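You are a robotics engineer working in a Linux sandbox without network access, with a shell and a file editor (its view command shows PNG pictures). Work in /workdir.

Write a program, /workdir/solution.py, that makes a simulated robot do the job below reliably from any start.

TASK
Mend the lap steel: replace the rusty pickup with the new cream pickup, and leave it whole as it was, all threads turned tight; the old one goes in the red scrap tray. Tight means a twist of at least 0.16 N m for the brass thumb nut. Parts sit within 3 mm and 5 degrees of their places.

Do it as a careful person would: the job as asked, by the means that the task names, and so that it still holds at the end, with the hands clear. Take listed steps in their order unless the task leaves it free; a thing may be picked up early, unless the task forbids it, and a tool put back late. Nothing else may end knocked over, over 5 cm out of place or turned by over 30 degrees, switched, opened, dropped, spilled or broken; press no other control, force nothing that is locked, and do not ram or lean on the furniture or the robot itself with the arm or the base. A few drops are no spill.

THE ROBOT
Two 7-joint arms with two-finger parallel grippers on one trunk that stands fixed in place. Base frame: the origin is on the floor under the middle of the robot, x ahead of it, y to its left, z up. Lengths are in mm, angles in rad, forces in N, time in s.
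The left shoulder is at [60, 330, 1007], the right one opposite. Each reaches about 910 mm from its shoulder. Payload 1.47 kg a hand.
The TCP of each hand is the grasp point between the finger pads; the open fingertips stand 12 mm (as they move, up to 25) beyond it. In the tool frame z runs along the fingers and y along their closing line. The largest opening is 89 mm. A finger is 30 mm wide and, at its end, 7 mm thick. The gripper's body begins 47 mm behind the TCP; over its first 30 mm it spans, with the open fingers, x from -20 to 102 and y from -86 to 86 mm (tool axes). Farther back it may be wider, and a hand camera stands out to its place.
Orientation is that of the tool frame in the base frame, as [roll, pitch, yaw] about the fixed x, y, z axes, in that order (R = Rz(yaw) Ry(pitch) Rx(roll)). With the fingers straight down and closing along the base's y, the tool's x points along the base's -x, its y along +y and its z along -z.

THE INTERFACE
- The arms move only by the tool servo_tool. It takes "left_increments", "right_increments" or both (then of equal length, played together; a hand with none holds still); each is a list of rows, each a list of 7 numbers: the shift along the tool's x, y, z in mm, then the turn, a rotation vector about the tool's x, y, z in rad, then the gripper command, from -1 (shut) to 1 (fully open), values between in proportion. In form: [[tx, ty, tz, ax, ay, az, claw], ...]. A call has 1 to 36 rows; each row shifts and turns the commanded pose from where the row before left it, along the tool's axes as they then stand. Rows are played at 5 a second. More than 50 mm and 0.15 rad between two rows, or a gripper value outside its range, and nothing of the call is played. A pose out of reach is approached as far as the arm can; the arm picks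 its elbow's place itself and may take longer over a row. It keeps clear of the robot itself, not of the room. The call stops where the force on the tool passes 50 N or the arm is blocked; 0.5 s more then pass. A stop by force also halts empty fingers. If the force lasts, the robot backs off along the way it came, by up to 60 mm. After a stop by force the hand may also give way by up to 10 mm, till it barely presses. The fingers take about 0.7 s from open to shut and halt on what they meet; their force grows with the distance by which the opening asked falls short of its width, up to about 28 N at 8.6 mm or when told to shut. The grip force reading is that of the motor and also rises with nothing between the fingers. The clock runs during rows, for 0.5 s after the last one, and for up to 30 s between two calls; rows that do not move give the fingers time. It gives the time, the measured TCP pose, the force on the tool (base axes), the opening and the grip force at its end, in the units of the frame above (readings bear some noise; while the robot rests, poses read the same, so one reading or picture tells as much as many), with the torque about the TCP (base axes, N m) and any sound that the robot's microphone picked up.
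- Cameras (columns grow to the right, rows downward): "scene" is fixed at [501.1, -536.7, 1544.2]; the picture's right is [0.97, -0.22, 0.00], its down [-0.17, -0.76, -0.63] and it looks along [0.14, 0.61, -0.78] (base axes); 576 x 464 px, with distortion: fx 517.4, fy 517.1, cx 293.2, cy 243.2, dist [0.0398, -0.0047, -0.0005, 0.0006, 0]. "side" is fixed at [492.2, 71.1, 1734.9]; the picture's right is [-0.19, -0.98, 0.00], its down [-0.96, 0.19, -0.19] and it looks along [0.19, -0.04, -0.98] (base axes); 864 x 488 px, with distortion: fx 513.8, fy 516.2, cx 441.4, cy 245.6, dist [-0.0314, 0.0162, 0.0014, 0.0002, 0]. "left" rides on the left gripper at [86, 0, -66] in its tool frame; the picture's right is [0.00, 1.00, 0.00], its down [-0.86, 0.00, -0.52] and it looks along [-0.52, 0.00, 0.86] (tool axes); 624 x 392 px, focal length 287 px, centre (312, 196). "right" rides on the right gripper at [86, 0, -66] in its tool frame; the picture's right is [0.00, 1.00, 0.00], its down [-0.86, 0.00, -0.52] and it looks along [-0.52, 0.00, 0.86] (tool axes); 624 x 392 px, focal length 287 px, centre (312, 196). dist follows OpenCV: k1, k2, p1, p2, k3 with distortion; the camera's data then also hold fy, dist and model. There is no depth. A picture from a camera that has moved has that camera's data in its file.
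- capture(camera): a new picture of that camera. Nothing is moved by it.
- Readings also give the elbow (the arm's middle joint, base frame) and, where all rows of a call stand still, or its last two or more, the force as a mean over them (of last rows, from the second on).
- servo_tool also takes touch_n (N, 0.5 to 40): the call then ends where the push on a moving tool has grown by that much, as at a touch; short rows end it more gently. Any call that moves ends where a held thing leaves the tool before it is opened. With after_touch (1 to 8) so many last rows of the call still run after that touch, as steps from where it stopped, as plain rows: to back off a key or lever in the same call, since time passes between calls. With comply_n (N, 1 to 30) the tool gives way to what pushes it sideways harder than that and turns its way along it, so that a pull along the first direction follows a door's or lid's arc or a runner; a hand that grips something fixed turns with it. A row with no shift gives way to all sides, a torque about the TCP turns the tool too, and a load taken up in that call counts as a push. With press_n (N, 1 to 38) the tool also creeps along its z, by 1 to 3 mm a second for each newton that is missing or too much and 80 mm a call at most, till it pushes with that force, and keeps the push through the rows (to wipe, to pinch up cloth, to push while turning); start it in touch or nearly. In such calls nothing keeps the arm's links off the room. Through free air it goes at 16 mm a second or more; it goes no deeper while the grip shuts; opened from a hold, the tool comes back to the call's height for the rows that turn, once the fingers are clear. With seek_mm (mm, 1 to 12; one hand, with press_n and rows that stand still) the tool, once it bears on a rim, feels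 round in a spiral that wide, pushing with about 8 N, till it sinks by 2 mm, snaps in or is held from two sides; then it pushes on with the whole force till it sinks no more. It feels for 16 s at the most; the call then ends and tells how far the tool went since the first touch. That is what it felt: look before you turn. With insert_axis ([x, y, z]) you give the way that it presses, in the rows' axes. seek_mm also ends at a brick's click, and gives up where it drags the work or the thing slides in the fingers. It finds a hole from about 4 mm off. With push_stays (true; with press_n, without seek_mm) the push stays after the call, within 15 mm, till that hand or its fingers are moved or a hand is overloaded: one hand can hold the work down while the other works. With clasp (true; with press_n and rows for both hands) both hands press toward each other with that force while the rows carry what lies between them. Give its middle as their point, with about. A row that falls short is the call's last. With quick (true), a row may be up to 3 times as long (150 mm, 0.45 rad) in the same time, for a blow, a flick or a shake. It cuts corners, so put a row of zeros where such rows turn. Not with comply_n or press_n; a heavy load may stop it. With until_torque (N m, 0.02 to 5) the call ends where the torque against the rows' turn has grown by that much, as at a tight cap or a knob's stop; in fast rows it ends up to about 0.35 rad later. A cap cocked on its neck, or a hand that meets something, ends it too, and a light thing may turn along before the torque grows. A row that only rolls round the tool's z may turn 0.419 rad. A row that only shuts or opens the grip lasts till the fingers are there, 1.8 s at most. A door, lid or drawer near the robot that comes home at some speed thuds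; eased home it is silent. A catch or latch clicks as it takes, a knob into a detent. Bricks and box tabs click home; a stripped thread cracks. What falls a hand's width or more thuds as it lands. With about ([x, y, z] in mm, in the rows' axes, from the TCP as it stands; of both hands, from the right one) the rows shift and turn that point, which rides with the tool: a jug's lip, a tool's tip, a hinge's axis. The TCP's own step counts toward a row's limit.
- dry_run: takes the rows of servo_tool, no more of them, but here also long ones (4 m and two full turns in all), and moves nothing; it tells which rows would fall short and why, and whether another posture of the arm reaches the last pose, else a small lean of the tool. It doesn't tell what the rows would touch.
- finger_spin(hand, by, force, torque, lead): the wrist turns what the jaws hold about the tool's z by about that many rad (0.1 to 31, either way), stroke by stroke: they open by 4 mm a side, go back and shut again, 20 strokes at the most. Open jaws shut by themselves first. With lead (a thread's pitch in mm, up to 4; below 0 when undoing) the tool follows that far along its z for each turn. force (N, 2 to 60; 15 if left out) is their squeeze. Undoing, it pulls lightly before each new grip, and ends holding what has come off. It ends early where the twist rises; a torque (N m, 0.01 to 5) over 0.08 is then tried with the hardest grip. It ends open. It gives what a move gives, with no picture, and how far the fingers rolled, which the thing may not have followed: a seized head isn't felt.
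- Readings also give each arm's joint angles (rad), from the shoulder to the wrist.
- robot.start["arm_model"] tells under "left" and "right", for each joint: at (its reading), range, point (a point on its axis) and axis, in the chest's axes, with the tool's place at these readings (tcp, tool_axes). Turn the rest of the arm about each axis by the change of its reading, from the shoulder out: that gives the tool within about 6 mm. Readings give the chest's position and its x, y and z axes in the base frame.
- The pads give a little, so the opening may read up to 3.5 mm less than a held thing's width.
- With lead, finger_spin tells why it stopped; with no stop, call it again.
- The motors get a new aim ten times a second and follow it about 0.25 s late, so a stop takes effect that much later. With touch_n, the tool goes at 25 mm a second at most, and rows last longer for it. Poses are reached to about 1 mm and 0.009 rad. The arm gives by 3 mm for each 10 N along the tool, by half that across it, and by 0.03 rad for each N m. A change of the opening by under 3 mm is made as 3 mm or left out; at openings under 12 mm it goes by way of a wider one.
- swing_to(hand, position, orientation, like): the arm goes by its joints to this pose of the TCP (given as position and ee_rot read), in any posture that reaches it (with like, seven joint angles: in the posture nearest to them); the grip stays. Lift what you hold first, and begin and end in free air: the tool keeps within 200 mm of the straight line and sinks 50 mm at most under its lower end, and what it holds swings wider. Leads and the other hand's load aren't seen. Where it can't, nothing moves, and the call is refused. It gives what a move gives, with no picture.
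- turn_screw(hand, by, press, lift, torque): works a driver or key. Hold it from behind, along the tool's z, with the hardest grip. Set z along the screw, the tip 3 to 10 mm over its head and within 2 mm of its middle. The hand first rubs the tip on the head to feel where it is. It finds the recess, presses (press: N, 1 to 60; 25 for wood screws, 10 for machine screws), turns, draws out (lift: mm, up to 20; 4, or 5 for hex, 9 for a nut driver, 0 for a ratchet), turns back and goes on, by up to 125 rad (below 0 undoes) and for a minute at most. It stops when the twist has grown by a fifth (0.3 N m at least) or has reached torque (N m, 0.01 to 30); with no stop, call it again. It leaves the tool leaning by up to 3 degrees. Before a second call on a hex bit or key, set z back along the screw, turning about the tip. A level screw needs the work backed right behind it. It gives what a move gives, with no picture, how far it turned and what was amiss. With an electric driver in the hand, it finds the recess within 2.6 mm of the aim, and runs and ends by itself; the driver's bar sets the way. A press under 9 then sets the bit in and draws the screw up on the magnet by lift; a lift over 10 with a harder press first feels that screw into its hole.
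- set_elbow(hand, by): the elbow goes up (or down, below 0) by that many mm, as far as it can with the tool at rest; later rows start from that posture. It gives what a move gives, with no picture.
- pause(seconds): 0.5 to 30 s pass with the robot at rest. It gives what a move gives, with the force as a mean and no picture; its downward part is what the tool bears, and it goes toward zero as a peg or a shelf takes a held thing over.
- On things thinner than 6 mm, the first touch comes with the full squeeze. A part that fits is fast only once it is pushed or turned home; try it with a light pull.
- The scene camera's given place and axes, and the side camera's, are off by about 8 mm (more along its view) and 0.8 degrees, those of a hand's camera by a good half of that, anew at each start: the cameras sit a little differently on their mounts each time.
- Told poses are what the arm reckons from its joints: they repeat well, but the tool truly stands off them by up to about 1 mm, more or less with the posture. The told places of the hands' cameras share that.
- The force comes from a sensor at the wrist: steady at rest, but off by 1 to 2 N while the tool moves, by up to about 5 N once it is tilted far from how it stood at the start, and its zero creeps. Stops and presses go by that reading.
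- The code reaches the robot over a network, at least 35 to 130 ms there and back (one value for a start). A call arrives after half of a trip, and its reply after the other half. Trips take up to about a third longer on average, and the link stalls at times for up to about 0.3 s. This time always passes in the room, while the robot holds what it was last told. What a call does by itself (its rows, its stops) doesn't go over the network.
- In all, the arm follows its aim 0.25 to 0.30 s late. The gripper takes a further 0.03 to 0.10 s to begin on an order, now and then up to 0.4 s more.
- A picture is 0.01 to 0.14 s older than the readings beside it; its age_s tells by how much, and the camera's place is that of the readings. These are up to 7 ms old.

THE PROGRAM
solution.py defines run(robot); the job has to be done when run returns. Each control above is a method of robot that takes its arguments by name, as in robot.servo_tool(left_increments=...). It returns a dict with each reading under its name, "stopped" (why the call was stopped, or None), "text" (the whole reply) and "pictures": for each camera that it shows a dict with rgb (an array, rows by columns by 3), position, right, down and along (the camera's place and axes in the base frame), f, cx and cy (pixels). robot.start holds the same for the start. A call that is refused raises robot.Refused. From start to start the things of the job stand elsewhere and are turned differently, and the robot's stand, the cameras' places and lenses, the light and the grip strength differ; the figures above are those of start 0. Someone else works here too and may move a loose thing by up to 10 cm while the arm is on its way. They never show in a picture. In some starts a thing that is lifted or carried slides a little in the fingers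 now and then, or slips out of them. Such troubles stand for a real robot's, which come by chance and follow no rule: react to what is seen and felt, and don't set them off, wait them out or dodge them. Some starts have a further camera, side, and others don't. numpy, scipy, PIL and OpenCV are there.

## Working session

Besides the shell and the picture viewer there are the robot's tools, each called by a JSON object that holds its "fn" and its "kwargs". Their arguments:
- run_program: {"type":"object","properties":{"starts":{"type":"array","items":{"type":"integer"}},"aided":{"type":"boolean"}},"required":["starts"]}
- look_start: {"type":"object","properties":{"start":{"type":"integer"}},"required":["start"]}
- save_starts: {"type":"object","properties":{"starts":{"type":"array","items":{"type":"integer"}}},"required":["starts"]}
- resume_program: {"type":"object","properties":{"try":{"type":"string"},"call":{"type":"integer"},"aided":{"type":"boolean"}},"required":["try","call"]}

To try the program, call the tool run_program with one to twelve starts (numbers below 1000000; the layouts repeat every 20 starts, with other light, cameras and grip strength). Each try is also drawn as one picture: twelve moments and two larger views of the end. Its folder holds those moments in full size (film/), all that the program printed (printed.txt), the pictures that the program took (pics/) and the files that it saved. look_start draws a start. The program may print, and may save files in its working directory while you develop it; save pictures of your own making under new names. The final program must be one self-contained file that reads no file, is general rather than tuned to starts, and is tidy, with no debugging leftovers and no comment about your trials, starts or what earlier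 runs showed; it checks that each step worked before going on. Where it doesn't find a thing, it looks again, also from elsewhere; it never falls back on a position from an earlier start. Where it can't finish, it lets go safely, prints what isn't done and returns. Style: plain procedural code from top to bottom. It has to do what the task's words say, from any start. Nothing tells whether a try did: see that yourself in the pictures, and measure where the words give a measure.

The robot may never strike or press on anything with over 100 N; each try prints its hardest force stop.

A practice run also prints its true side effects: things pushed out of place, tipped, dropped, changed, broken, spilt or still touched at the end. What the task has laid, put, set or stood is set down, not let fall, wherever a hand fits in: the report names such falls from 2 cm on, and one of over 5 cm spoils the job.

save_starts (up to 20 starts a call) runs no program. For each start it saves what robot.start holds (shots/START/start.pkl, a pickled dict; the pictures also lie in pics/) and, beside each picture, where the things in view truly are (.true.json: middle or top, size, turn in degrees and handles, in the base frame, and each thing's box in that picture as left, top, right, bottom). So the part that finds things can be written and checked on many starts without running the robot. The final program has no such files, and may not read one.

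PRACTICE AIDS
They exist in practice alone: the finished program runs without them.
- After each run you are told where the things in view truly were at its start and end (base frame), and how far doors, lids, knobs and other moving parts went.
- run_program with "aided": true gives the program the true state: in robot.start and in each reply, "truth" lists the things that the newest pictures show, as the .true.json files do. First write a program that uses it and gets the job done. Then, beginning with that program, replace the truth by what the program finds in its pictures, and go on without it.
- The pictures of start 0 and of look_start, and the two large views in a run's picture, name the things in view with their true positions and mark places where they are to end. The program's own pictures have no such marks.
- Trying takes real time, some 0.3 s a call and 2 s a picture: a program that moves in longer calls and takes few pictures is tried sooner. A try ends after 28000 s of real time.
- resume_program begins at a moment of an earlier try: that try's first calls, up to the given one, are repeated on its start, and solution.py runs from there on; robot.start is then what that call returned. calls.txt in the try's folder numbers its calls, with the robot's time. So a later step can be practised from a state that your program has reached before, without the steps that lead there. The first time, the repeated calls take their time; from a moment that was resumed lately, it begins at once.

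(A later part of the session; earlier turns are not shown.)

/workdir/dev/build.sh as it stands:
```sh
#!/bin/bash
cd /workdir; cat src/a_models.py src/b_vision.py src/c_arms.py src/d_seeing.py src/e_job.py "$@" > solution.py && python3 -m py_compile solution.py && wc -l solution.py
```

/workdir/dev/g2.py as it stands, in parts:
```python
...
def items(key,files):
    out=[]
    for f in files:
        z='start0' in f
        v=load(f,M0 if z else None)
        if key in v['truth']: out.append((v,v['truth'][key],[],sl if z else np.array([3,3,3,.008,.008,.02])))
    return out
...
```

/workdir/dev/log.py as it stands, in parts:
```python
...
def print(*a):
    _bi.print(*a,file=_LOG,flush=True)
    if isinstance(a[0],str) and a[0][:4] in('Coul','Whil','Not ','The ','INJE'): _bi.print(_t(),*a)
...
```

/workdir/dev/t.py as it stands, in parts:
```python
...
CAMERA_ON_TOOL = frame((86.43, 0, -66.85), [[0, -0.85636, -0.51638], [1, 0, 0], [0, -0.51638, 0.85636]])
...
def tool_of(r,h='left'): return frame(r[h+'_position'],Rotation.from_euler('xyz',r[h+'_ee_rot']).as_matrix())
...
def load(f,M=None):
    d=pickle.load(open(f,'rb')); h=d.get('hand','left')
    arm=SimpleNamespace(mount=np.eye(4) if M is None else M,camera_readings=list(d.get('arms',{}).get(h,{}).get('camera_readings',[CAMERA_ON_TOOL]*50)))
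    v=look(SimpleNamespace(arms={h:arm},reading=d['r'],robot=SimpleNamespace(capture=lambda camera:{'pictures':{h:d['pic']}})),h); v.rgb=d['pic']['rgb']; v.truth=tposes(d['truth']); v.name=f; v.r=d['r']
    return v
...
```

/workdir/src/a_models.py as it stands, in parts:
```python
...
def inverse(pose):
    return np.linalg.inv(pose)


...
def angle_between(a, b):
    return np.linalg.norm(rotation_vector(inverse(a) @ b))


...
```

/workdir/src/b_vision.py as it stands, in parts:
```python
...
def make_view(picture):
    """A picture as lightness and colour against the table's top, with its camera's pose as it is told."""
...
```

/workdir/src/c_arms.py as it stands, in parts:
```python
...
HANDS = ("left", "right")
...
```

```bash
cd /workdir; cat src/e_job.py
```

```text
# ---------------------------------------------------------------- choosing grips and places

HOVER = 40
SHORT_OF = frame(-HOVER * UP)
LEANS = np.arange(-0.4, 1.16, 0.025)  # about the closing line; above 0 the camera rises
UPS = np.array([np.sin(LEANS), 0 * LEANS, -np.cos(LEANS)])  # upward at each lean, in the tool's frame


def facing(job, hand, name, pose):
    """The same pose of a symmetric thing, with its x as nearly as may be away from the shoulder."""
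    return twin(name, pose, frame(turn=outward(job, hand, pose[:3, 3]) * UP))


def wide_of(width):
    return min(width + 17, OPEN)


def fits_at(job, hand, heights, tool, width):
    """Whether a hand can come to this pose with open fingers, and close them, without meeting anything."""
    stages = ((tool, width), (tool, wide_of(width)), (tool @ SHORT_OF, wide_of(width)))
    return (is_easy(job, hand, tool) and within_reach(job, hand, raised(tool, HOVER))
            and all(headroom(heights, apply(pose, hand_points(opening))) > 1 for pose, opening in stages))


def square_grip(job, hand, name, poses, most_lean):
    """The usual grip on an upright part, leaning as little as lets the hand take it to all these poses."""
    heights, thing = height_map(job, name), THINGS[name]
    for hold, lean in product(thing.holds, np.arange(0, most_lean + 0.01, 0.05)):
        grip = frame((hold + 14 * np.sin(lean)) * UP) @ HANG @ frame(turn=(0, lean, 0))
        tools = [facing(job, hand, name, pose) @ grip for pose in poses]
        if (tilt(poses[0]) < 0.25 and fits_at(job, hand, heights, tools[0], thing.width)
                and all(within_reach(job, hand, raised(tool, HOVER)) for tool in tools)):
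            return grip
    return None


def pinches(name, pose):
    """The many ways to pinch a part as it lies: how awkward each is, the tool's pose and the width."""
    for (axis, width, point), side in product(THINGS[name].pinches, (-1, 1)):
        across = side * pose[:3, :3] @ axis
        if abs(across[2]) < 0.55:
            ahead = np.cross(UP, across) / np.hypot(*across[:2])
            level = frame(apply(pose, point), np.array([ahead, across, np.cross(ahead, across)]).T)
            for lean, aside, depth in product(np.arange(-3, 6) * 0.15, (-10, -5, 0, 5, 10), np.arange(9, -5, -2.6)):
                cost = 0.5 * abs(lean) + abs(across[2]) + 0.02 * (abs(aside) - depth) + 0.005 * (abs(point[0]) + width)
                yield cost, level @ frame(turn=(0, lean, 0)) @ frame((aside, 0, depth - fingertip(width))), width


@cache
def hand_depths(width):
    """How far a hand reaches below its TCP at each lean, both holding this width and letting it go."""
    return (np.vstack([*finger_solids(width), *finger_solids(wide_of(width)), *HAND_BODY]) @ UPS).min(0)


def setting_lean(name, grip, width):
    """How the tool is to lean when it sets the part on the table, and how poor the outcome is.

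    Upright is best. A part that cannot be righted in one go is laid on its side, to be taken anew.
    """
    part = inverse(grip)
    hand_first = hand_depths(width) < (corners(name, part) @ UPS).min(0) + 2.5
    tilts = np.arccos(np.clip(part[:3, 2] @ UPS, -1, 1))
    on_end = abs(part[:3, 0] @ UPS) * (THINGS[name].period > 0)
    costs = np.where(tilts < THINGS[name].steady, tilts, 2 + abs(tilts - np.pi / 2) + on_end)
    costs += 0.2 * abs(LEANS) + 9 * hand_first
    return LEANS[costs.argmin()], costs.min()


def any_grip(job, name):
    """The hand, tool pose and width with which a part is best taken as it lies and set down again."""
    pose, heights = job.places[name], height_map(job, name)
    plans = sorted(((cost + setting_lean(name, inverse(pose) @ tool, width)[1], tool, width)
                    for cost, tool, width in pinches(name, pose)), key=lambda plan: plan[0])
    hands = nearest_hands(job, pose[:3, 3])
    for (_, tool, width), hand in product(plans, hands):
        if fits_at(job, hand, heights, tool, width):
            return hand, tool, width
    note_lost(job, name)
    raise Setback(f"there is no way to take the {name} as it lies")


def resting(job, hand, place, aside):
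    """The pose in which a hand, turned aside from facing outward, sets its part on the table at a place."""
    arm = job.arms[hand]
    lean, _ = setting_lean(arm.held, arm.grip, arm.width)
    pose = frame(turn=(outward(job, hand, place) + aside) * UP) @ HANG @ frame(turn=(0, lean, 0)) @ inverse(arm.grip)
    return frame(place - (*middle(arm.held, pose)[:2], corners(arm.held, pose)[:, 2].min())) @ pose


def room_for(job, name):
    """For each cell of the table, how far bare table reaches beyond the part's ends there."""
    bare = np.uint8(job.bare & (height_map(job, name) == TABLE))
    return cv2.distanceTransform(bare, cv2.DIST_L2, 5) * CELL - max(corners(name)[:, 0].max(), 30)


def free_place(job, hand, wish, taker):
    """A bare place near the wished one, from which the taker can have the held part; and the hand's turn there."""
    arm = job.arms[hand]
    heights, room = height_map(job, arm.held), room_for(job, arm.held)[::3, ::3]
    places = np.c_[PLAN[::3, ::3][room > 8], np.full((room > 8).sum(), TABLE)]
    places = places[np.argsort(np.linalg.norm(places - wish, axis=1) - 3 * np.minimum(room[room > 8], 30))]
    lean, outcome = setting_lean(arm.held, arm.grip, arm.width)
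    top_out = np.copysign(np.pi / 2, arm.grip[1, 2])  # a part on its side is best taken with its top pointing outward
    for place, aside in product(places, (0,) if outcome < 2 and lean < 0.4 else (top_out, -top_out)):
        if (within_reach(job, taker, frame(place + 2 * HOVER * UP) @ HANG)
                and fits_at(job, hand, heights, resting(job, hand, place, aside) @ arm.grip, arm.width)):
            return place, aside
    raise Setback(f"there is no room to put the {arm.held} down")


# ---------------------------------------------------------------- taking and placing

def approach(job, hand, name, tool, width):
    """Looks at a part from just short of a tool pose and, if it is where it was thought to be, closes in."""
    before = job.places[name]
    travel(job, hand, tool @ SHORT_OF, wide_of(width))
    try:
        see(job, "guitar" if name in job.seated else name, look(job, hand))
    except Setback:
        if name not in job.doubted:
            job.doubted.add(name)
            raise
        note_place(job, name, before)  # it shows badly from here, but a search has just made sure of it
    job.doubted.discard(name)
    pose = twin(name, job.places[name], before)
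    if distance(before, pose) > 10 or angle_between(before, pose) > 0.2:
        return False
    job.places[name], tool = pose, pose @ inverse(before) @ tool
    move(job, hand, tool @ SHORT_OF @ frame(10 * UP))
    if move(job, hand, tool, step=5, touch_n=5) and distance(job.arms[hand].aim, tool) > 2.5:
        note_lost(job, name)
        raise Setback(f"the fingers met something on the way to the {name}")
    return True


def lift(job, hand, name, grip, width):
    arm = job.arms[hand]
    if not is_holding(job, hand, width):
        note_lost(job, name)
        raise Setback(f"the fingers missed the {name}")
    arm.held, arm.grip, arm.width = name, grip, width
    job.seated.discard(name)
    clear = raised(arm.aim, 14)
    if all(move(job, hand, clear, step=3, touch_n=5) for _ in range(3)):
        raise Setback(f"the {name} is stuck")
    see_in_hand(job, hand, look(job, hand))


def take(job, hand, name, tool, width):
    """Picks a part up; tells whether it was still there to be picked up so."""
    grip = inverse(job.places[name]) @ tool
    if not approach(job, hand, name, tool, width):
        return False
    set_jaws(job, hand, 0)
    lift(job, hand, name, grip, width)
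    return True


def fetch(job, name, seat, most_lean=0.2):
    """Takes a part squarely, in a hand that reaches the seat. One that lies askew or too far off is first moved."""
    hands = nearest_hands(job, seat[:3, 3])
    for _ in range(7):
        search(job, name)
        grips = {hand: square_grip(job, hand, name, [job.places[name], seat], most_lean) for hand in hands}
        hand = next((hand for hand in hands if grips[hand] is not None), None)
        if hand:
            job.places[name] = facing(job, hand, name, job.places[name])
            if take(job, hand, name, job.places[name] @ grips[hand], THINGS[name].width):
                return hand
        else:
            hand, tool, width = any_grip(job, name)
            if take(job, hand, name, tool, width):
                put_on_table(job, hand, job.places[name][:3, 3], hands[0])
    raise Setback(f"the {name} cannot be brought where it belongs")


def carry(job, hand, pose):
    """Moves the held part, too gently to tow the guitar. One that catches is looked at and taken higher."""
    for clearance in (9, 14, 22):
        if not follow(job, hand, low_way(job, hand, pose, clearance), touch_n=3.5):
            return
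        see_in_hand(job, hand, look(job, hand))
    raise Setback(f"the {job.arms[hand].held} catches on something")


def bring(job, hand, pose):
    """Carries the held part over a pose. Near its pocket, a pickup keeps to a lane clear of stud and hand rest."""
    name = job.arms[hand].held
    if THINGS[name].shape is PICKUP:
        here, lane = job.places[name], [frame(job.places["guitar"][:3, :3] @ (x, -28, 0)) for x in (0, -130)]
        start, end = off_seat(job, name, here)[0], off_seat(job, name, pose)[0]
        if start < 10 < end:
            for shift in lane:
                carry(job, hand, shift @ here)
        elif end < 10 and start > 100:
            for shift in reversed(lane):
                carry(job, hand, shift @ pose)
    carry(job, hand, pose)


def lower(job, hand, pose):
    """Lowers the held part to a pose till it touches; gives how far above the pose it stopped."""
    arm = job.arms[hand]
    height = (job.places[arm.held] - pose)[2, 3]
    move(job, hand, raised(pose, height) @ arm.grip)
    if height < 15 or not move(job, hand, raised(pose, 13) @ arm.grip, step=4, touch_n=4):
        move(job, hand, raised(pose, -6) @ arm.grip, step=1.5, touch_n=4)
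    return (job.places[arm.held] - pose)[2, 3]


def release(job, hand):
    """Opens the fingers, draws them back and gives a picture of what they left."""
    arm = job.arms[hand]
    arm.held = None
    set_jaws(job, hand, wide_of(arm.width))
    move(job, hand, arm.aim @ SHORT_OF, step=10)
    return look(job, hand)


def settled(name, pose):
    """The pose into which a part sinks when it is let go on the table."""
    lie = min((0, THINGS[name].side, np.pi), key=lambda lie: abs(lie - tilt(pose)))
    axis = np.cross(UP, pose[:3, 2])
    pose = frame(pose[:3, 3], (lie - tilt(pose)) * axis / (np.linalg.norm(axis) + 1e-9)) @ frame(turn=pose[:3, :3])
    return raised(pose, TABLE - corners(name, pose)[:, 2].min())


def put_on_table(job, hand, wish, taker):
    name = job.arms[hand].held
    for _ in range(4):
        place, aside = free_place(job, hand, wish, taker)
        bring(job, hand, resting(job, hand, place, aside))
        view = look(job, hand)
        seen = see_in_hand(job, hand, view)  # if not, the part may hang lower than is thought
        note_bare_table(job, view)
        column, row = np.round(cell_of(place)).astype(int)
        if room_for(job, name)[row, column] > 0:
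            if lower(job, hand, resting(job, hand, place, aside)) < 12 or not seen:
                job.places[name] = settled(name, job.places[name])
                view = release(job, hand)
                with suppress(Setback):  # a part that has rolled over is searched for when it is needed
                    see(job, name, view)
                return
            job.bare &= np.linalg.norm(PLAN - place[:2], axis=2) > 30
    raise Setback(f"no clear place was found for the {name}")


def put_into(job, hand, base, seat):
    """Lowers the held part to its seat in the tray or on the guitar; gives how far above it stopped."""
    name = job.arms[hand].held
    for _ in range(3):
        before = job.places[base] @ seat
        bring(job, hand, facing(job, hand, name, before))
        view = look(job, hand)
        if not see_in_hand(job, hand, view):
            raise Setback(f"the {name} does not sit well in the fingers")
        see(job, base, view)
        pose = job.places[base] @ seat
        if distance(before, pose) < 10:
            return lower(job, hand, twin(name, pose, job.places[name]))
    raise Setback(f"the {base} does not stay put")


# ---------------------------------------------------------------- the nut

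NUT_GRIP = raised(HANG, THINGS["nut"].holds[0])
THREAD = 6  # its length; the pitch is 1
TIGHT = 0.16  # N m


def on_stud(job):
    aside, above, angle = off_seat(job, "nut", job.places["nut"])
    return aside < 2.5 and above < 10 and angle < 0.12


def go_to_nut(job, hand):
    if not approach(job, hand, "nut", facing(job, hand, "nut", job.places["nut"]) @ NUT_GRIP, THINGS["nut"].width):
        raise Setback("the nut is not where it was")


def centre_on_nut(job, hand):
    """Sets the open fingers squarely round the nut, as high as it now stands on its stud; gives that height."""
    arm = job.arms[hand]
    view = look(job, hand)
    see(job, "guitar", view)
    seat = job.places["guitar"] @ THINGS["nut"].seat
    height = np.clip((arm.aim - seat @ NUT_GRIP)[2, 3], 0, THREAD)
    found = match(job, "nut", [view], raised(seat, height), (0.4, 0.4, 3, 0.01, 0.01, 0))
    if found is None:
        note_lost(job, "nut")
        raise Setback("the nut is not on its stud")
    height = (found.pose - seat)[2, 3]
    job.places["nut"] = frame(seat[:3, 3] + height * UP, heading(arm.aim) * UP)
    move(job, hand, job.places["nut"] @ NUT_GRIP, step=3)
    return height


def comes_away(job, hand):
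    """Grips the nut and pulls lightly; lets go again if the thread still holds it."""
    set_jaws(job, hand, 0)
    if not move(job, hand, raised(job.arms[hand].aim, 6), step=1, touch_n=5):
        return True
    set_jaws(job, hand, wide_of(THINGS["nut"].width))
    centre_on_nut(job, hand)
    return False


def unscrew(job, hand):
    go_to_nut(job, hand)
    job.seated.discard("nut")
    height = centre_on_nut(job, hand)
    for _ in range(10):
        spin(job, hand, by=-float(np.clip(2 * np.pi * (THREAD + 0.5 - height), 5, 31)), lead=-1)
        if not is_holding(job, hand, THINGS["nut"].width):
            height = centre_on_nut(job, hand)
            if height < THREAD - 0.7 or not comes_away(job, hand):
                continue
        return lift(job, hand, "nut", NUT_GRIP, THINGS["nut"].width)
    raise Setback("the nut does not come off")


def holds_twist(job, hand):
    """Turns the gripped nut on by a few degrees at most, till the wrist at rest feels the twist that is asked for."""
    idle, twist = job.reading[hand + "_moment"][2], 0
    set_jaws(job, hand, 0)
    for _ in range(7):
        follow(job, hand, [job.arms[hand].aim @ frame(turn=0.02 * UP)] * 4)
        twist = job.reading[hand + "_moment"][2] - idle
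        if twist > 1.1 * TIGHT:
            break
    set_jaws(job, hand, wide_of(THINGS["nut"].width))
    return twist > 1.1 * TIGHT


def screw_tight(job, hand):
    for turn in (3, 31, 31, 31, 31, 31):
        stopped = spin(job, hand, by=turn, lead=1, torque=1.5 * TIGHT)
        height = centre_on_nut(job, hand)
        if stopped and height < 1.8 and holds_twist(job, hand):
            return
    raise Setback("the nut does not come tight")


# ---------------------------------------------------------------- the steps

def take_nut_off(job):
    hand, name = job.worker, "nut"
    search(job, "guitar")
    search(job, name)
    beside = apply(job.places["guitar"], (-135, 75, 0))
    if on_stud(job):
        unscrew(job, hand)
        put_on_table(job, hand, beside, hand)
    elif corners(name, job.places[name])[:, 2].min() > TABLE + 15 or tilt(job.places[name]) > 0.2:
        hand, tool, width = any_grip(job, name)
        if not take(job, hand, name, tool, width):
            raise Setback("the nut is not where it was")
        put_on_table(job, hand, beside, job.worker)


def take_rest_off(job):
    """Stands the hand rest across the fretboard, out of the pickups' way."""
    name, stand = "hand rest", frame((0, -84, 0))
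    search(job, "guitar")
    hand = fetch(job, name, job.places["guitar"] @ stand, most_lean=0.45)
    if put_into(job, hand, "guitar", stand) > 6:
        raise Setback(f"the {name} does not come to stand")
    see(job, name, release(job, hand))


def in_tray(job, name):
    points = apply(inverse(job.places["tray"]), corners(name, job.places[name]))
    return (abs(points) < (69, 49, 34)).all()


def scrap(job, name):
    for thing in ("guitar", "tray", name):
        search(job, thing)
    floor = frame(4 * UP)
    if not in_tray(job, name):
        hand = fetch(job, name, job.places["tray"] @ floor)
        if put_into(job, hand, "tray", floor) > 7:
            raise Setback(f"the {name} does not reach the tray's floor")
        view = release(job, hand)
        see(job, "tray", view)
        see(job, name, view)
    if not in_tray(job, name):
        raise Setback(f"the {name} is not in the tray")


def is_seated(job, name):
    aside, above, angle = off_seat(job, name, job.places[name])
    return np.hypot(aside, above) < 2.2 and angle < 0.05


def check_seated(job, name, view):
    see(job, "guitar", view)
    found = match(job, name, [view], job.places["guitar"] @ THINGS[name].seat, (0.5, 0.5, 0.3, 0.003, 0.003, 0.005))
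    if found and found.support > 0.75:
        job.places[name] = found.pose
    else:
        note_lost(job, name)
        search(job, name)
    if not is_seated(job, name):
        raise Setback(f"the {name} does not sit right")
    job.seated.add(name)


def put_on(job, name):
    """Fits a pickup or the hand rest to the guitar; where it catches, pushes a little, then tries just beside."""
    search(job, "guitar")
    search(job, name)
    if is_seated(job, name):
        return job.seated.add(name)
    seat = THINGS[name].seat
    hand = fetch(job, name, job.places["guitar"] @ seat, most_lean=0.45)
    for beside in ((0, 0, 0), (0, 0.8, 0), (0, -0.8, 0), (0.8, 0, 0), (-0.8, 0, 0)):
        gap = put_into(job, hand, "guitar", frame(beside) @ seat)
        if gap > 2.5:
            move(job, hand, raised(job.arms[hand].aim, -gap - 5), step=1, touch_n=10)
        if off_seat(job, name, job.places[name])[1] < 2.5:
            return check_seated(job, name, release(job, hand))
    raise Setback(f"the {name} does not go home")


def put_nut_on(job):
    hand, name = job.worker, "nut"
    search(job, "guitar")
    search(job, name)
    if on_stud(job):
        go_to_nut(job, hand)
    else:
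        thread = raised(THINGS[name].seat, THREAD)
        hand = fetch(job, name, job.places["guitar"] @ thread, most_lean=0)
        if abs(put_into(job, hand, "guitar", thread)) > 2.5:
            raise Setback("the nut does not find its stud")
        job.arms[hand].held = None
    screw_tight(job, hand)
    move(job, hand, raised(job.arms[hand].aim, HOVER), step=10)
    view = look_at(job, hand, apply(job.places["guitar"], (-15, 0, 0)), 200)
    check_seated(job, "nut", view)
    check_seated(job, "hand rest", view)


def let_go(job):
    """Sets down whatever a hand still holds and takes the hands from the work."""
    for hand, arm in job.arms.items():
        try:
            if arm.held:
                put_on_table(job, hand, job.places[arm.held][:3, 3], hand)
        except (Setback, job.robot.Refused) as trouble:
            print(f"While setting down: {trouble}.")
        try:
            if arm.held:
                move(job, hand, raised(arm.aim, TABLE + 15 - arm.aim[2, 3]), step=3, touch_n=4)
                note_lost(job, arm.held)
                arm.held = None
            if arm.opening == 0:
                set_jaws(job, hand, wide_of(max(job.reading[hand + "_opening"], 24)))
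            go_home(job, hand)
        except (Setback, job.robot.Refused) as trouble:
            print(f"While letting go: {trouble}.")


TRIES = 10


def attempt(job, what, step, *arguments):
    for _ in range(TRIES):
        try:
            step(job, *arguments)
            return True
        except (Setback, job.robot.Refused) as trouble:
            print(f"Could not yet {what}: {trouble}.")
            let_go(job)
    return False


STEPS = (
    ("find the guitar", survey),
    ("take the nut off", take_nut_off),
    ("take the hand rest off", take_rest_off),
    ("put the old pickup in the tray", scrap, "old pickup"),
    ("fit the new pickup", put_on, "new pickup"),
    ("put the hand rest back", put_on, "hand rest"),
    ("screw the nut tight", put_nut_on),
)


def run(robot):
    job = begin(robot)
    for number, step in enumerate(STEPS):
        if not attempt(job, *step):
            print("Not done: " + "; ".join(left[0] for left in STEPS[number:]) + ".")
            break
    else:
        print("The lap steel is mended.")
    for hand in HANDS:
        attempt(job, "clear the hands", go_home, hand)
```

```bash
cd /workdir; ls shots | wc -l; ls shots/1000 shots/1000/pics; cat > dev/an1.py <<'EOF'
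exec(open('/workdir/dev/t.py').read())
import os
rows=[]
for s in list(range(1000,1100)):
    d=pickle.load(open(f'/workdir/shots/{s}/start.pkl','rb'))
    out=[s]
    for h in HANDS:
        p=d['pictures'][h]; v=make_view(p)
        c=inverse(tool_of(d,h))@v.told
        e=inverse(CAMERA_ON_TOOL)@c
        out+= [np.round(c[:3,3],1), round(np.degrees(angle_between(e,np.eye(4))),2), p['rgb'].shape[:2], round(p['f'],1),(p['cx'],p['cy']),'dist' in p]
    out.append([(k,p['rgb'].shape[:2],round(p['f'])) for k,p in d['pictures'].items() if k not in HANDS])
    out.append(d['chest position'])
    print(*out)
EOF
python3 dev/an1.py
```

```text
160
shots/1000:
pics
start.pkl

shots/1000/pics:
000_left.json
000_left.png
000_left.true.json
000_right.json
000_right.png
000_right.true.json
000_scene.json
000_scene.png
000_scene.true.json
000_side.json
000_side.png
000_side.true.json
1000 [ 86.1   0.1 -66.8] 0.09 (392, 624) 287.3 (312.0, 196.0) False [ 86.9  -0.1 -66.7] 0.04 (392, 624) 287.3 (312.0, 196.0) False [('scene', (464, 576), 542), ('side', (488, 864), 487)] [0.0, -0.0, 1007.0]
1001 [ 86.7   0.2 -66.7] 0.13 (392, 624) 287.3 (312.0, 196.0) False [ 85.9  -0.  -66.9] 0.12 (392, 624) 287.3 (312.0, 196.0) False [('scene', (464, 576), 532), ('side', (488, 864), 639)] [-0.0, 0.1, 1007.0]
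1002 [ 86.7   0.4 -67. ] 0.2 (392, 624) 287.3 (312.0, 196.0) False [ 86.1  -0.6 -66.9] 0.11 (392, 624) 287.3 (312.0, 196.0) False [('scene', (464, 576), 527), ('side', (488, 864), 606)] [0.1, 0.2, 1007.1]
1003 [ 86.1   0.5 -66.8] 0.13 (392, 624) 287.3 (312.0, 196.0) False [ 87.5  -0.6 -66.1] 0.09 (392, 624) 287.3 (312.0, 196.0) False [('scene', (464, 576), 641), ('side', (488, 864), 609)] [-0.0, -0.0, 1007.1]
1004 [ 86.9   0.1 -67. ] 0.09 (392, 624) 287.3 (312.0, 196.0) False [ 86.    0.  -66.9] 0.13 (392, 624) 287.3 (312.0, 196.0) False [('scene', (464, 576), 641), ('side', (488, 864), 639)] [-0.0, 0.0, 1006.9]
1005 [ 86.2  -0.4 -67.1] 0.1 (392, 624) 287.3 (312.0, 196.0) False [ 86.7   0.5 -67.1] 0.19 (392, 624) 287.3 (312.0, 196.0) False [('scene', (464, 576), 515), ('side', (488, 864), 490)] [0.1, 0.1, 1007.1]
1006 [ 86.3   0.3 -67. ] 0.06 (392, 624) 287.3 (312.0, 196.0) False [ 86.3  -0.5 -66.9] 0.11 (392, 624) 287.3 (312.0, 196.0) False [('scene', (464, 576), 538), ('side', (488, 864), 528)] [-0.0, -0.0, 1007.2]
1007 [ 86.1   0.2 -67. ] 0.14 (392, 624) 287.3 (312.0, 196.0) False [ 86.8  -0.7 -66.8] 0.12 (392, 624) 287.3 (312.0, 196.0) False [('scene', (464, 576), 641), ('side', (488, 864), 639)] [0.0, -0.0, 1007.1]
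1008 [ 86.3  -0.3 -67.1] 0.16 (392, 624) 287.3 (312.0, 196.0) False [ 87.1   0.1 -66.7] 0.13 (392, 624) 287.3 (312.0, 196.0) False [('scene', (464, 576), 641), ('side', (488, 864), 543)] [0.0, -0.0, 1006.9]
1009 [ 86.2  -0.5 -66.8] 0.09 (392, 624) 287.3 (312.0, 196.0) False [ 86.9   0.6 -66.6] 0.05 (392, 624) 287.3 (312.0, 196.0) False [('scene', (464, 576), 532), ('side', (488, 864), 381)] [-0.1, 0.1, 1006.9]
1010 [ 86.2  -0.4 -67.3] 0.11 (392, 624) 287.3 (312.0, 196.0) False [ 86.6   0.8 -66.7] 0.15 (392, 624) 287.3 (312.0, 196.0) False [('scene', (464, 576), 550), ('side', (488, 864), 563)] [-0.1, 0.1, 1006.8]
1011 [ 86.5  -0.2 -66.7] 0.03 (392, 624) 287.3 (312.0, 196.0) False [ 86.8   0.3 -66.7] 0.14 (392, 624) 287.3 (312.0, 196.0) False [('scene', (464, 576), 641), ('side', (488, 864), 501)] [0.0, -0.0, 1007.1]
1012 [ 86.1  -0.1 -67.1] 0.01 (392, 624) 287.3 (312.0, 196.0) False [ 87.1   0.1 -67.2] 0.1 (392, 624) 287.3 (312.0, 196.0) False [('scene', (464, 576), 553), ('side', (488, 864), 639)] [-0.1, -0.0, 1007.2]
1013 [ 86.3  -0.  -67.1] 0.05 (392, 624) 287.3 (312.0, 196.0) False [ 86.9  -0.2 -66.9] 0.08 (392, 624) 287.3 (312.0, 196.0) False [('scene', (464, 576), 595), ('side', (488, 864), 532)] [-0.1, 0.1, 1007.0]
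1014 [ 86.7   0.4 -67.1] 0.16 (392, 624) 287.3 (312.0, 196.0) False [ 86.4  -0.6 -66.9] 0.13 (392, 624) 287.3 (312.0, 196.0) False [('scene', (464, 576), 641), ('side', (488, 864), 543)] [-0.2, 0.0, 1007.1]
1015 [ 86.4  -0.  -67.2] 0.09 (392, 624) 287.3 (312.0, 196.0) False [ 85.9   0.6 -66.6] 0.05 (392, 624) 287.3 (312.0, 196.0) False [('scene', (464, 576), 567), ('side', (488, 864), 477)] [-0.1, 0.1, 1006.8]
1016 [ 86.9  -0.1 -67. ] 0.14 (392, 624) 287.3 (312.0, 196.0) False [ 85.9   0.3 -67. ] 0.11 (392, 624) 287.3 (312.0, 196.0) False [('scene', (464, 576), 549), ('side', (488, 864), 639)] [-0.0, -0.0, 1006.8]
1017 [ 86.1  -0.  -67. ] 0.1 (392, 624) 287.3 (312.0, 196.0) False [ 87.2  -0.  -66.6] 0.14 (392, 624) 287.3 (312.0, 196.0) False [('scene', (464, 576), 641), ('side', (488, 864), 525)] [-0.3, 0.0, 1007.0]
1018 [ 86.3   0.4 -66.8] 0.1 (392, 624) 287.3 (312.0, 196.0) False [ 86.5  -0.5 -66.8] 0.09 (392, 624) 287.3 (312.0, 196.0) False [('scene', (464, 576), 544), ('side', (488, 864), 506)] [-0.1, -0.0, 1007.1]
1019 [ 87.3   0.2 -66.6] 0.12 (392, 624) 287.3 (312.0, 196.0) False [ 85.8  -0.2 -66.7] 0.08 (392, 624) 287.3 (312.0, 196.0) False [('scene', (464, 576), 530), ('side', (488, 864), 568)] [0.0, 0.2, 1007.1]
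1020 [ 86.2  -0.7 -66.9] 0.1 (392, 624) 287.3 (312.0, 196.0) False [ 86.7   0.4 -66.8] 0.07 (392, 624) 287.3 (312.0, 196.0) False [('scene', (464, 576), 575), ('side', (488, 864), 477)] [-0.0, -0.0, 1007.0]
1021 [ 86.4  -0.4 -67.1] 0.08 (392, 624) 287.3 (312.0, 196.0) False [ 86.3   0.4 -66.8] 0.05 (392, 624) 287.3 (312.0, 196.0) False [('scene', (464, 576), 538), ('side', (488, 864), 639)] [0.0, -0.0, 1007.0]
1022 [ 86.2   0.1 -67. ] 0.2 (392, 624) 287.3 (312.0, 196.0) False [ 87.3   0.3 -67. ] 0.17 (392, 624) 287.3 (312.0, 196.0) False [('scene', (464, 576), 641), ('side', (488, 864), 508)] [0.0, -0.1, 1007.1]
1023 [ 86.1  -0.2 -67.2] 0.03 (392, 624) 287.3 (312.0, 196.0) False [ 85.2  -0.3 -63.8] 0.07 (392, 624) 287.3 (312.0, 196.0) False [('scene', (464, 576), 519), ('side', (488, 864), 563)] [0.0, 0.1, 1007.0]
1024 [ 86.2  -0.1 -66.5] 0.13 (392, 624) 287.3 (312.0, 196.0) False [ 86.6  -0.3 -67. ] 0.13 (392, 624) 287.3 (312.0, 196.0) False [('scene', (464, 576), 501), ('side', (488, 864), 639)] [0.1, 0.1, 1007.0]
1025 [ 86.4   0.1 -66.7] 0.17 (392, 624) 287.3 (312.0, 196.0) False [ 87.   -0.3 -66.5] 0.13 (392, 624) 287.3 (312.0, 196.0) False [('scene', (464, 576), 547), ('side', (488, 864), 495)] [0.0, -0.1, 1007.1]
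1026 [ 86.9  -0.  -66.7] 0.08 (392, 624) 287.3 (312.0, 196.0) False [ 85.   -0.1 -65.3] 0.12 (392, 624) 287.3 (312.0, 196.0) False [('scene', (464, 576), 546), ('side', (488, 864), 504)] [0.0, 0.1, 1007.0]
1027 [ 86.6   0.1 -67. ] 0.11 (392, 624) 287.3 (312.0, 196.0) False [ 85.7  -0.5 -66.8] 0.09 (392, 624) 287.3 (312.0, 196.0) False [('scene', (464, 576), 535), ('side', (488, 864), 481)] [-0.1, 0.0, 1007.1]
1028 [ 86.9   0.  -67.2] 0.13 (392, 624) 287.3 (312.0, 196.0) False [ 85.5   0.1 -66.9] 0.15 (392, 624) 287.3 (312.0, 196.0) False [('scene', (464, 576), 570), ('side', (488, 864), 587)] [0.2, 0.1, 1007.0]
1029 [ 86.6   0.2 -67.1] 0.1 (392, 624) 287.3 (312.0, 196.0) False [ 85.7   0.3 -67. ] 0.05 (392, 624) 287.3 (312.0, 196.0) False [('scene', (464, 576), 572), ('side', (488, 864), 631)] [-0.0, 0.0, 1006.8]
1030 [ 86.8  -0.1 -67.1] 0.14 (392, 624) 287.3 (312.0, 196.0) False [ 86.1   0.4 -66.7] 0.11 (392, 624) 287.3 (312.0, 196.0) False [('scene', (464, 576), 641), ('side', (488, 864), 567)] [0.1, -0.0, 1006.9]
1031 [ 86.3   0.3 -67. ] 0.07 (392, 624) 287.3 (312.0, 196.0) False [ 87.2  -0.1 -66.6] 0.1 (392, 624) 287.3 (312.0, 196.0) False [('scene', (464, 576), 641), ('side', (488, 864), 639)] [0.0, -0.2, 1007.0]
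1032 [ 86.4  -0.2 -66.6] 0.17 (392, 624) 287.3 (312.0, 196.0) False [ 86.7   0.  -67. ] 0.11 (392, 624) 287.3 (312.0, 196.0) False [('scene', (464, 576), 545), ('side', (488, 864), 586)] [-0.2, 0.0, 1006.9]
1033 [ 86.6  -0.5 -67. ] 0.1 (392, 624) 287.3 (312.0, 196.0) False [ 86.6   0.4 -66.7] 0.1 (392, 624) 287.3 (312.0, 196.0) False [('scene', (464, 576), 641), ('side', (488, 864), 621)] [-0.1, -0.0, 1007.0]
1034 [ 86.6  -0.1 -67.1] 0.12 (392, 624) 287.3 (312.0, 196.0) False [ 85.9   0.7 -67. ] 0.09 (392, 624) 287.3 (312.0, 196.0) False [('scene', (464, 576), 551), ('side', (488, 864), 639)] [0.2, -0.1, 1006.9]
1035 [ 86.6   0.3 -66.9] 0.07 (392, 624) 287.3 (312.0, 196.0) False [ 86.2  -0.6 -67. ] 0.11 (392, 624) 287.3 (312.0, 196.0) False [('scene', (464, 576), 510), ('side', (488, 864), 639)] [-0.1, -0.2, 1006.9]
1036 [ 86.9   0.  -66.9] 0.04 (392, 624) 287.3 (312.0, 196.0) False [ 85.7  -0.2 -66.9] 0.07 (392, 624) 287.3 (312.0, 196.0) False [('scene', (464, 576), 498), ('side', (488, 864), 439)] [0.1, 0.2, 1007.1]
1037 [ 86.3  -0.4 -67. ] 0.19 (392, 624) 287.3 (312.0, 196.0) False [ 87.   -0.2 -67.1] 0.13 (392, 624) 287.3 (312.0, 196.0) False [('scene', (464, 576), 477), ('side', (488, 864), 639)] [0.2, -0.0, 1006.9]
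1038 [ 86.3  -0.  -67.4] 0.07 (392, 624) 287.3 (312.0, 196.0) False [ 86.4   0.2 -66.9] 0.12 (392, 624) 287.3 (312.0, 196.0) False [('scene', (464, 576), 509), ('side', (488, 864), 639)] [0.0, 0.2, 1006.9]
1039 [ 85.1  -0.2 -64.7] 0.18 (392, 624) 287.3 (312.0, 196.0) False [ 86.7   0.4 -66.7] 0.2 (392, 624) 287.3 (312.0, 196.0) False [('scene', (464, 576), 641), ('side', (488, 864), 555)] [-0.1, 0.2, 1007.0]
1040 [ 86.4  -0.5 -67.2] 0.07 (392, 624) 287.3 (312.0, 196.0) False [ 86.4   0.6 -66.6] 0.06 (392, 624) 287.3 (312.0, 196.0) False [('scene', (464, 576), 641), ('side', (488, 864), 639)] [0.2, -0.0, 1006.8]
1041 [ 86.1  -0.2 -67.1] 0.08 (392, 624) 287.3 (312.0, 196.0) False [ 86.8   0.6 -66.9] 0.07 (392, 624) 287.3 (312.0, 196.0) False [('scene', (464, 576), 556), ('side', (488, 864), 465)] [0.0, 0.2, 1007.0]
1042 [ 86.6  -0.4 -66.7] 0.06 (392, 624) 287.3 (312.0, 196.0) False [ 86.4   0.4 -66.6] 0.05 (392, 624) 287.3 (312.0, 196.0) False [('scene', (464, 576), 641), ('side', (488, 864), 639)] [-0.2, 0.1, 1007.1]
1043 [ 86.6  -0.4 -66.9] 0.04 (392, 624) 287.3 (312.0, 196.0) False [ 86.7   0.5 -66.8] 0.12 (392, 624) 287.3 (312.0, 196.0) False [('scene', (464, 576), 641), ('side', (488, 864), 571)] [-0.1, -0.1, 1007.0]
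1044 [ 86.3   0.1 -66.8] 0.11 (392, 624) 287.3 (312.0, 196.0) False [ 86.6  -0.4 -67. ] 0.14 (392, 624) 287.3 (312.0, 196.0) False [('scene', (464, 576), 576), ('side', (488, 864), 626)] [0.0, -0.1, 1007.1]
1045 [ 86.6   0.1 -67. ] 0.14 (392, 624) 287.3 (312.0, 196.0) False [ 85.9  -0.3 -66.8] 0.06 (392, 624) 287.3 (312.0, 196.0) False [('scene', (464, 576), 554), ('side', (488, 864), 412)] [-0.0, 0.0, 1007.1]
1046 [ 86.6  -0.3 -66.9] 0.09 (392, 624) 287.3 (312.0, 196.0) False [ 86.7   0.6 -66.7] 0.06 (392, 624) 287.3 (312.0, 196.0) False [('scene', (464, 576), 641), ('side', (488, 864), 527)] [-0.1, 0.1, 1006.9]
1047 [ 86.2  -0.3 -67. ] 0.1 (392, 624) 287.3 (312.0, 196.0) False [ 87.8   0.7 -66.6] 0.08 (392, 624) 287.3 (312.0, 196.0) False [('scene', (464, 576), 546), ('side', (488, 864), 472)] [-0.0, -0.0, 1006.9]
1048 [ 86.2   0.3 -67.2] 0.05 (392, 624) 287.3 (312.0, 196.0) False [ 86.7  -0.3 -66.9] 0.06 (392, 624) 287.3 (312.0, 196.0) False [('scene', (464, 576), 521), ('side', (488, 864), 639)] [-0.0, -0.0, 1006.8]
1049 [ 86.8  -0.2 -66.9] 0.17 (392, 624) 287.3 (312.0, 196.0) False [ 86.3   0.7 -66.7] 0.2 (392, 624) 287.3 (312.0, 196.0) False [('scene', (464, 576), 553), ('side', (488, 864), 639)] [0.1, 0.1, 1007.1]
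1050 [ 86.6   0.1 -67. ] 0.19 (392, 624) 287.3 (312.0, 196.0) False [ 85.9   0.3 -66.9] 0.16 (392, 624) 287.3 (312.0, 196.0) False [('scene', (464, 576), 539), ('side', (488, 864), 639)] [-0.0, 0.0, 1007.1]
1051 [ 86.6  -0.4 -66.8] 0.06 (392, 624) 287.3 (312.0, 196.0) False [ 86.5   0.5 -66.8] 0.09 (392, 624) 287.3 (312.0, 196.0) False [('scene', (464, 576), 532), ('side', (488, 864), 619)] [0.0, 0.0, 1006.9]
1052 [ 86.6  -0.3 -66.5] 0.14 (392, 624) 287.3 (312.0, 196.0) False [ 86.7   0.4 -66.6] 0.09 (392, 624) 287.3 (312.0, 196.0) False [('scene', (464, 576), 641), ('side', (488, 864), 520)] [-0.1, -0.0, 1007.1]
1053 [ 86.2   0.1 -67.3] 0.1 (392, 624) 287.3 (312.0, 196.0) False [ 86.9  -0.1 -67. ] 0.16 (392, 624) 287.3 (312.0, 196.0) False [('scene', (464, 576), 641), ('side', (488, 864), 494)] [-0.0, -0.0, 1007.2]
1054 [ 86.7   0.2 -67.1] 0.18 (392, 624) 287.3 (312.0, 196.0) False [ 86.3  -0.2 -66.9] 0.14 (392, 624) 287.3 (312.0, 196.0) False [('scene', (464, 576), 641), ('side', (488, 864), 538)] [-0.1, 0.0, 1007.1]
1055 [ 86.4  -0.1 -67. ] 0.15 (392, 624) 287.3 (312.0, 196.0) False [ 87.1   0.3 -66.7] 0.19 (392, 624) 287.3 (312.0, 196.0) False [('scene', (464, 576), 516), ('side', (488, 864), 529)] [0.0, -0.0, 1007.0]
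1056 [ 86.7  -0.1 -67. ] 0.14 (392, 624) 287.3 (312.0, 196.0) False [ 85.7   0.1 -66.7] 0.12 (392, 624) 287.3 (312.0, 196.0) False [('scene', (464, 576), 641), ('side', (488, 864), 522)] [0.0, 0.1, 1007.0]
1057 [ 86.3   0.6 -67. ] 0.09 (392, 624) 287.3 (312.0, 196.0) False [ 86.9  -0.4 -66.6] 0.08 (392, 624) 287.3 (312.0, 196.0) False [('scene', (464, 576), 580), ('side', (488, 864), 382)] [-0.0, 0.1, 1007.0]
1058 [ 86.1  -0.2 -67. ] 0.1 (392, 624) 287.3 (312.0, 196.0) False [ 86.8  -0.3 -66.7] 0.13 (392, 624) 287.3 (312.0, 196.0) False [('scene', (464, 576), 641), ('side', (488, 864), 403)] [-0.0, 0.1, 1007.0]
1059 [ 86.5  -0.3 -67.2] 0.13 (392, 624) 287.3 (312.0, 196.0) False [ 86.2   0.7 -67. ] 0.03 (392, 624) 287.3 (312.0, 196.0) False [('scene', (464, 576), 622), ('side', (488, 864), 639)] [0.0, 0.1, 1006.9]
1060 [ 86.6  -0.1 -66.9] 0.1 (392, 624) 287.3 (312.0, 196.0) False [ 86.1   0.9 -66.9] 0.04 (392, 624) 287.3 (312.0, 196.0) False [('scene', (464, 576), 518), ('side', (488, 864), 584)] [0.1, -0.1, 1007.0]
1061 [ 86.3   0.1 -66.2] 0.18 (392, 624) 287.3 (312.0, 196.0) False [ 85.9  -0.6 -67.1] 0.13 (392, 624) 287.3 (312.0, 196.0) False [('scene', (464, 576), 641), ('side', (488, 864), 532)] [-0.0, -0.0, 1007.0]
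1062 [ 86.5  -0.4 -67.2] 0.08 (392, 624) 287.3 (312.0, 196.0) False [ 86.    0.5 -66.9] 0.08 (392, 624) 287.3 (312.0, 196.0) False [('scene', (464, 576), 548), ('side', (488, 864), 453)] [-0.1, 0.1, 1007.0]
1063 [ 86.9  -0.1 -67.2] 0.11 (392, 624) 287.3 (312.0, 196.0) False [ 85.8   0.4 -67. ] 0.11 (392, 624) 287.3 (312.0, 196.0) False [('scene', (464, 576), 641), ('side', (488, 864), 415)] [-0.2, 0.0, 1006.9]
1064 [ 86.2   0.  -66.7] 0.06 (392, 624) 287.3 (312.0, 196.0) False [ 87.   -0.5 -66.8] 0.12 (392, 624) 287.3 (312.0, 196.0) False [('scene', (464, 576), 587), ('side', (488, 864), 639)] [-0.2, 0.0, 1007.0]
1065 [ 83.7   0.2 -62.8] 0.13 (392, 624) 287.3 (312.0, 196.0) False [ 86.4  -0.4 -66.7] 0.15 (392, 624) 287.3 (312.0, 196.0) False [('scene', (464, 576), 549), ('side', (488, 864), 441)] [-0.1, -0.1, 1007.1]
1066 [ 86.9   0.2 -67.3] 0.08 (392, 624) 287.3 (312.0, 196.0) False [ 85.6  -0.3 -67.1] 0.12 (392, 624) 287.3 (312.0, 196.0) False [('scene', (464, 576), 527), ('side', (488, 864), 522)] [0.2, -0.3, 1006.9]
1067 [ 86.5   0.2 -67. ] 0.11 (392, 624) 287.3 (312.0, 196.0) False [ 86.1  -0.5 -66.9] 0.09 (392, 624) 287.3 (312.0, 196.0) False [('scene', (464, 576), 536), ('side', (488, 864), 512)] [0.1, -0.2, 1006.9]
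1068 [ 86.8   0.2 -67.2] 0.11 (392, 624) 287.3 (312.0, 196.0) False [ 85.9  -0.1 -66.9] 0.1 (392, 624) 287.3 (312.0, 196.0) False [('scene', (464, 576), 515), ('side', (488, 864), 599)] [-0.0, 0.1, 1007.0]
1069 [ 86.8   0.1 -66.9] 0.19 (392, 624) 287.3 (312.0, 196.0) False [ 85.8   0.1 -66.6] 0.2 (392, 624) 287.3 (312.0, 196.0) False [('scene', (464, 576), 550), ('side', (488, 864), 639)] [-0.2, 0.1, 1006.9]
1070 [ 86.5  -0.1 -66.8] 0.11 (392, 624) 287.3 (312.0, 196.0) False [ 86.5   0.7 -66.7] 0.19 (392, 624) 287.3 (312.0, 196.0) False [('scene', (464, 576), 641), ('side', (488, 864), 572)] [-0.3, 0.0, 1007.1]
1071 [ 87.   -0.  -67.2] 0.05 (392, 624) 287.3 (312.0, 196.0) False [ 85.7  -0.  -66.7] 0.15 (392, 624) 287.3 (312.0, 196.0) False [('scene', (464, 576), 641), ('side', (488, 864), 639)] [-0.1, -0.0, 1006.9]
1072 [ 86.6  -0.1 -66.8] 0.17 (392, 624) 287.3 (312.0, 196.0) False [ 85.9  -0.1 -66.8] 0.13 (392, 624) 287.3 (312.0, 196.0) False [('scene', (464, 576), 569), ('side', (488, 864), 579)] [0.1, -0.1, 1007.0]
1073 [ 86.8  -0.1 -67. ] 0.1 (392, 624) 287.3 (312.0, 196.0) False [ 86.1   0.6 -66.9] 0.09 (392, 624) 287.3 (312.0, 196.0) False [('scene', (464, 576), 510), ('side', (488, 864), 567)] [0.1, 0.0, 1007.0]
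1074 [ 86.    0.2 -67.4] 0.11 (392, 624) 287.3 (312.0, 196.0) False [ 87.   -0.3 -66.8] 0.14 (392, 624) 287.3 (312.0, 196.0) False [('scene', (464, 576), 641), ('side', (488, 864), 639)] [-0.2, -0.0, 1007.0]
1075 [ 86.3   0.5 -67.3] 0.08 (392, 624) 287.3 (312.0, 196.0) False [ 86.5  -0.7 -66.9] 0.1 (392, 624) 287.3 (312.0, 196.0) False [('scene', (464, 576), 641), ('side', (488, 864), 507)] [-0.0, -0.1, 1007.0]
1076 [ 87.   -0.1 -66.2] 0.08 (392, 624) 287.3 (312.0, 196.0) False [ 87.    0.1 -66.7] 0.11 (392, 624) 287.3 (312.0, 196.0) False [('scene', (464, 576), 641), ('side', (488, 864), 639)] [0.3, -0.0, 1006.9]
1077 [ 86.1  -0.3 -67.1] 0.02 (392, 624) 287.3 (312.0, 196.0) False [ 87.2   0.2 -66.9] 0.09 (392, 624) 287.3 (312.0, 196.0) False [('scene', (464, 576), 486), ('side', (488, 864), 522)] [-0.1, 0.2, 1006.9]
1078 [ 86.6   0.1 -67. ] 0.07 (392, 624) 287.3 (312.0, 196.0) False [ 85.8   0.1 -66.7] 0.04 (392, 624) 287.3 (312.0, 196.0) False [('scene', (464, 576), 641), ('side', (488, 864), 546)] [0.0, 0.1, 1006.9]
1079 [ 85.9  -0.3 -66.9] 0.03 (392, 624) 287.3 (312.0, 196.0) False [ 86.8  -0.1 -67. ] 0.04 (392, 624) 287.3 (312.0, 196.0) False [('scene', (464, 576), 641), ('side', (488, 864), 639)] [0.0, 0.0, 1007.0]
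1080 [ 86.4   0.3 -66.9] 0.08 (392, 624) 287.3 (312.0, 196.0) False [ 85.6  -0.7 -67. ] 0.08 (392, 624) 287.3 (312.0, 196.0) False [('scene', (464, 576), 518), ('side', (488, 864), 639)] [-0.0, 0.0, 1007.0]
1081 [ 86.2   0.  -67. ] 0.1 (392, 624) 287.3 (312.0, 196.0) False [ 87.   -0.3 -66.8] 0.11 (392, 624) 287.3 (312.0, 196.0) False [('scene', (464, 576), 539), ('side', (488, 864), 483)] [-0.0, 0.1, 1007.0]
1082 [ 86.2  -0.2 -66.8] 0.07 (392, 624) 287.3 (312.0, 196.0) False [ 87.1  -0.  -66.5] 0.11 (392, 624) 287.3 (312.0, 196.0) False [('scene', (464, 576), 641), ('side', (488, 864), 507)] [0.2, -0.0, 1007.1]
1083 [ 86.2   0.1 -66.6] 0.05 (392, 624) 287.3 (312.0, 196.0) False [ 86.9   0.8 -66.9] 0.06 (392, 624) 287.3 (312.0, 196.0) False [('scene', (464, 576), 520), ('side', (488, 864), 481)] [0.2, -0.1, 1006.9]
1084 [ 86.2   0.3 -66.9] 0.13 (392, 624) 287.3 (312.0, 196.0) False [ 86.4  -0.9 -66.7] 0.1 (392, 624) 287.3 (312.0, 196.0) False [('scene', (464, 576), 641), ('side', (488, 864), 639)] [-0.1, 0.2, 1007.1]
1085 [ 86.3  -0.1 -67.2] 0.04 (392, 624) 287.3 (312.0, 196.0) False [ 85.4   0.1 -64.3] 0.02 (392, 624) 287.3 (312.0, 196.0) False [('scene', (464, 576), 507), ('side', (488, 864), 639)] [-0.0, -0.0, 1007.1]
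1086 [ 86.1   0.4 -66.9] 0.11 (392, 624) 287.3 (312.0, 196.0) False [ 86.9  -0.4 -66.6] 0.11 (392, 624) 287.3 (312.0, 196.0) False [('scene', (464, 576), 641), ('side', (488, 864), 530)] [0.1, 0.1, 1007.0]
1087 [ 86.5  -0.1 -66.9] 0.1 (392, 624) 287.3 (312.0, 196.0) False [ 87.1   0.2 -66.6] 0.06 (392, 624) 287.3 (312.0, 196.0) False [('scene', (464, 576), 641), ('side', (488, 864), 639)] [-0.0, 0.0, 1006.9]
1088 [ 86.2  -0.2 -67.1] 0.16 (392, 624) 287.3 (312.0, 196.0) False [ 85.2   0.6 -64.3] 0.11 (392, 624) 287.3 (312.0, 196.0) False [('scene', (464, 576), 538), ('side', (488, 864), 540)] [0.0, -0.0, 1006.9]
1089 [ 86.4  -0.7 -67. ] 0.07 (392, 624) 287.3 (312.0, 196.0) False [ 86.5   0.9 -66.6] 0.05 (392, 624) 287.3 (312.0, 196.0) False [('scene', (464, 576), 641), ('side', (488, 864), 474)] [-0.0, -0.4, 1007.0]
1090 [ 86.6  -0.  -67. ] 0.17 (392, 624) 287.3 (312.0, 196.0) False [ 86.2  -0.4 -66.7] 0.21 (392, 624) 287.3 (312.0, 196.0) False [('scene', (464, 576), 530), ('side', (488, 864), 480)] [0.1, 0.1, 1007.0]
1091 [ 86.3   0.2 -66.6] 0.1 (392, 624) 287.3 (312.0, 196.0) False [ 86.9  -0.1 -66.8] 0.1 (392, 624) 287.3 (312.0, 196.0) False [('scene', (464, 576), 520), ('side', (488, 864), 639)] [-0.1, -0.1, 1006.9]
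1092 [ 86.6   0.  -66.9] 0.09 (392, 624) 287.3 (312.0, 196.0) False [ 86.   -0.1 -66.6] 0.13 (392, 624) 287.3 (312.0, 196.0) False [('scene', (464, 576), 496), ('side', (488, 864), 639)] [-0.0, 0.2, 1007.0]
1093 [ 86.5   0.4 -67.1] 0.1 (392, 624) 287.3 (312.0, 196.0) False [ 86.4  -0.6 -66.6] 0.14 (392, 624) 287.3 (312.0, 196.0) False [('scene', (464, 576), 581), ('side', (488, 864), 499)] [-0.1, 0.1, 1007.0]
1094 [ 86.   -0.1 -66.9] 0.2 (392, 624) 287.3 (312.0, 196.0) False [ 87.3  -0.  -66.8] 0.13 (392, 624) 287.3 (312.0, 196.0) False [('scene', (464, 576), 641), ('side', (488, 864), 526)] [-0.1, -0.2, 1006.9]
1095 [ 87.    0.1 -67. ] 0.1 (392, 624) 287.3 (312.0, 196.0) False [ 85.9  -0.3 -66.8] 0.1 (392, 624) 287.3 (312.0, 196.0) False [('scene', (464, 576), 510), ('side', (488, 864), 475)] [-0.1, 0.0, 1007.0]
1096 [ 85.7   0.1 -67.2] 0.18 (392, 624) 287.3 (312.0, 196.0) False [ 86.8  -0.4 -67.1] 0.14 (392, 624) 287.3 (312.0, 196.0) False [('scene', (464, 576), 641), ('side', (488, 864), 454)] [-0.0, 0.1, 1007.1]
1097 [ 86.6  -0.4 -66.8] 0.15 (392, 624) 287.3 (312.0, 196.0) False [ 86.3   0.4 -66.8] 0.07 (392, 624) 287.3 (312.0, 196.0) False [('scene', (464, 576), 641), ('side', (488, 864), 639)] [-0.0, 0.1, 1007.1]
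1098 [ 86.4  -0.2 -67.1] 0.1 (392, 624) 287.3 (312.0, 196.0) False [ 86.2   0.7 -66.9] 0.14 (392, 624) 287.3 (312.0, 196.0) False [('scene', (464, 576), 513), ('side', (488, 864), 639)] [-0.1, 0.0, 1007.0]
1099 [ 86.6  -0.2 -67.2] 0.06 (392, 624) 287.3 (312.0, 196.0) False [ 85.8   0.5 -66.9] 0.12 (392, 624) 287.3 (312.0, 196.0) False [('scene', (464, 576), 539), ('side', (488, 864), 536)] [-0.1, -0.1, 1007.0]
```

```bash
cd /workdir; cat dev/full.py; dev/build.sh dev/log.py dev/full.py; awk 'length>120{print FILENAME": "FNR}' src/*.py
```

```text
TRIES=10
1569 solution.py
```

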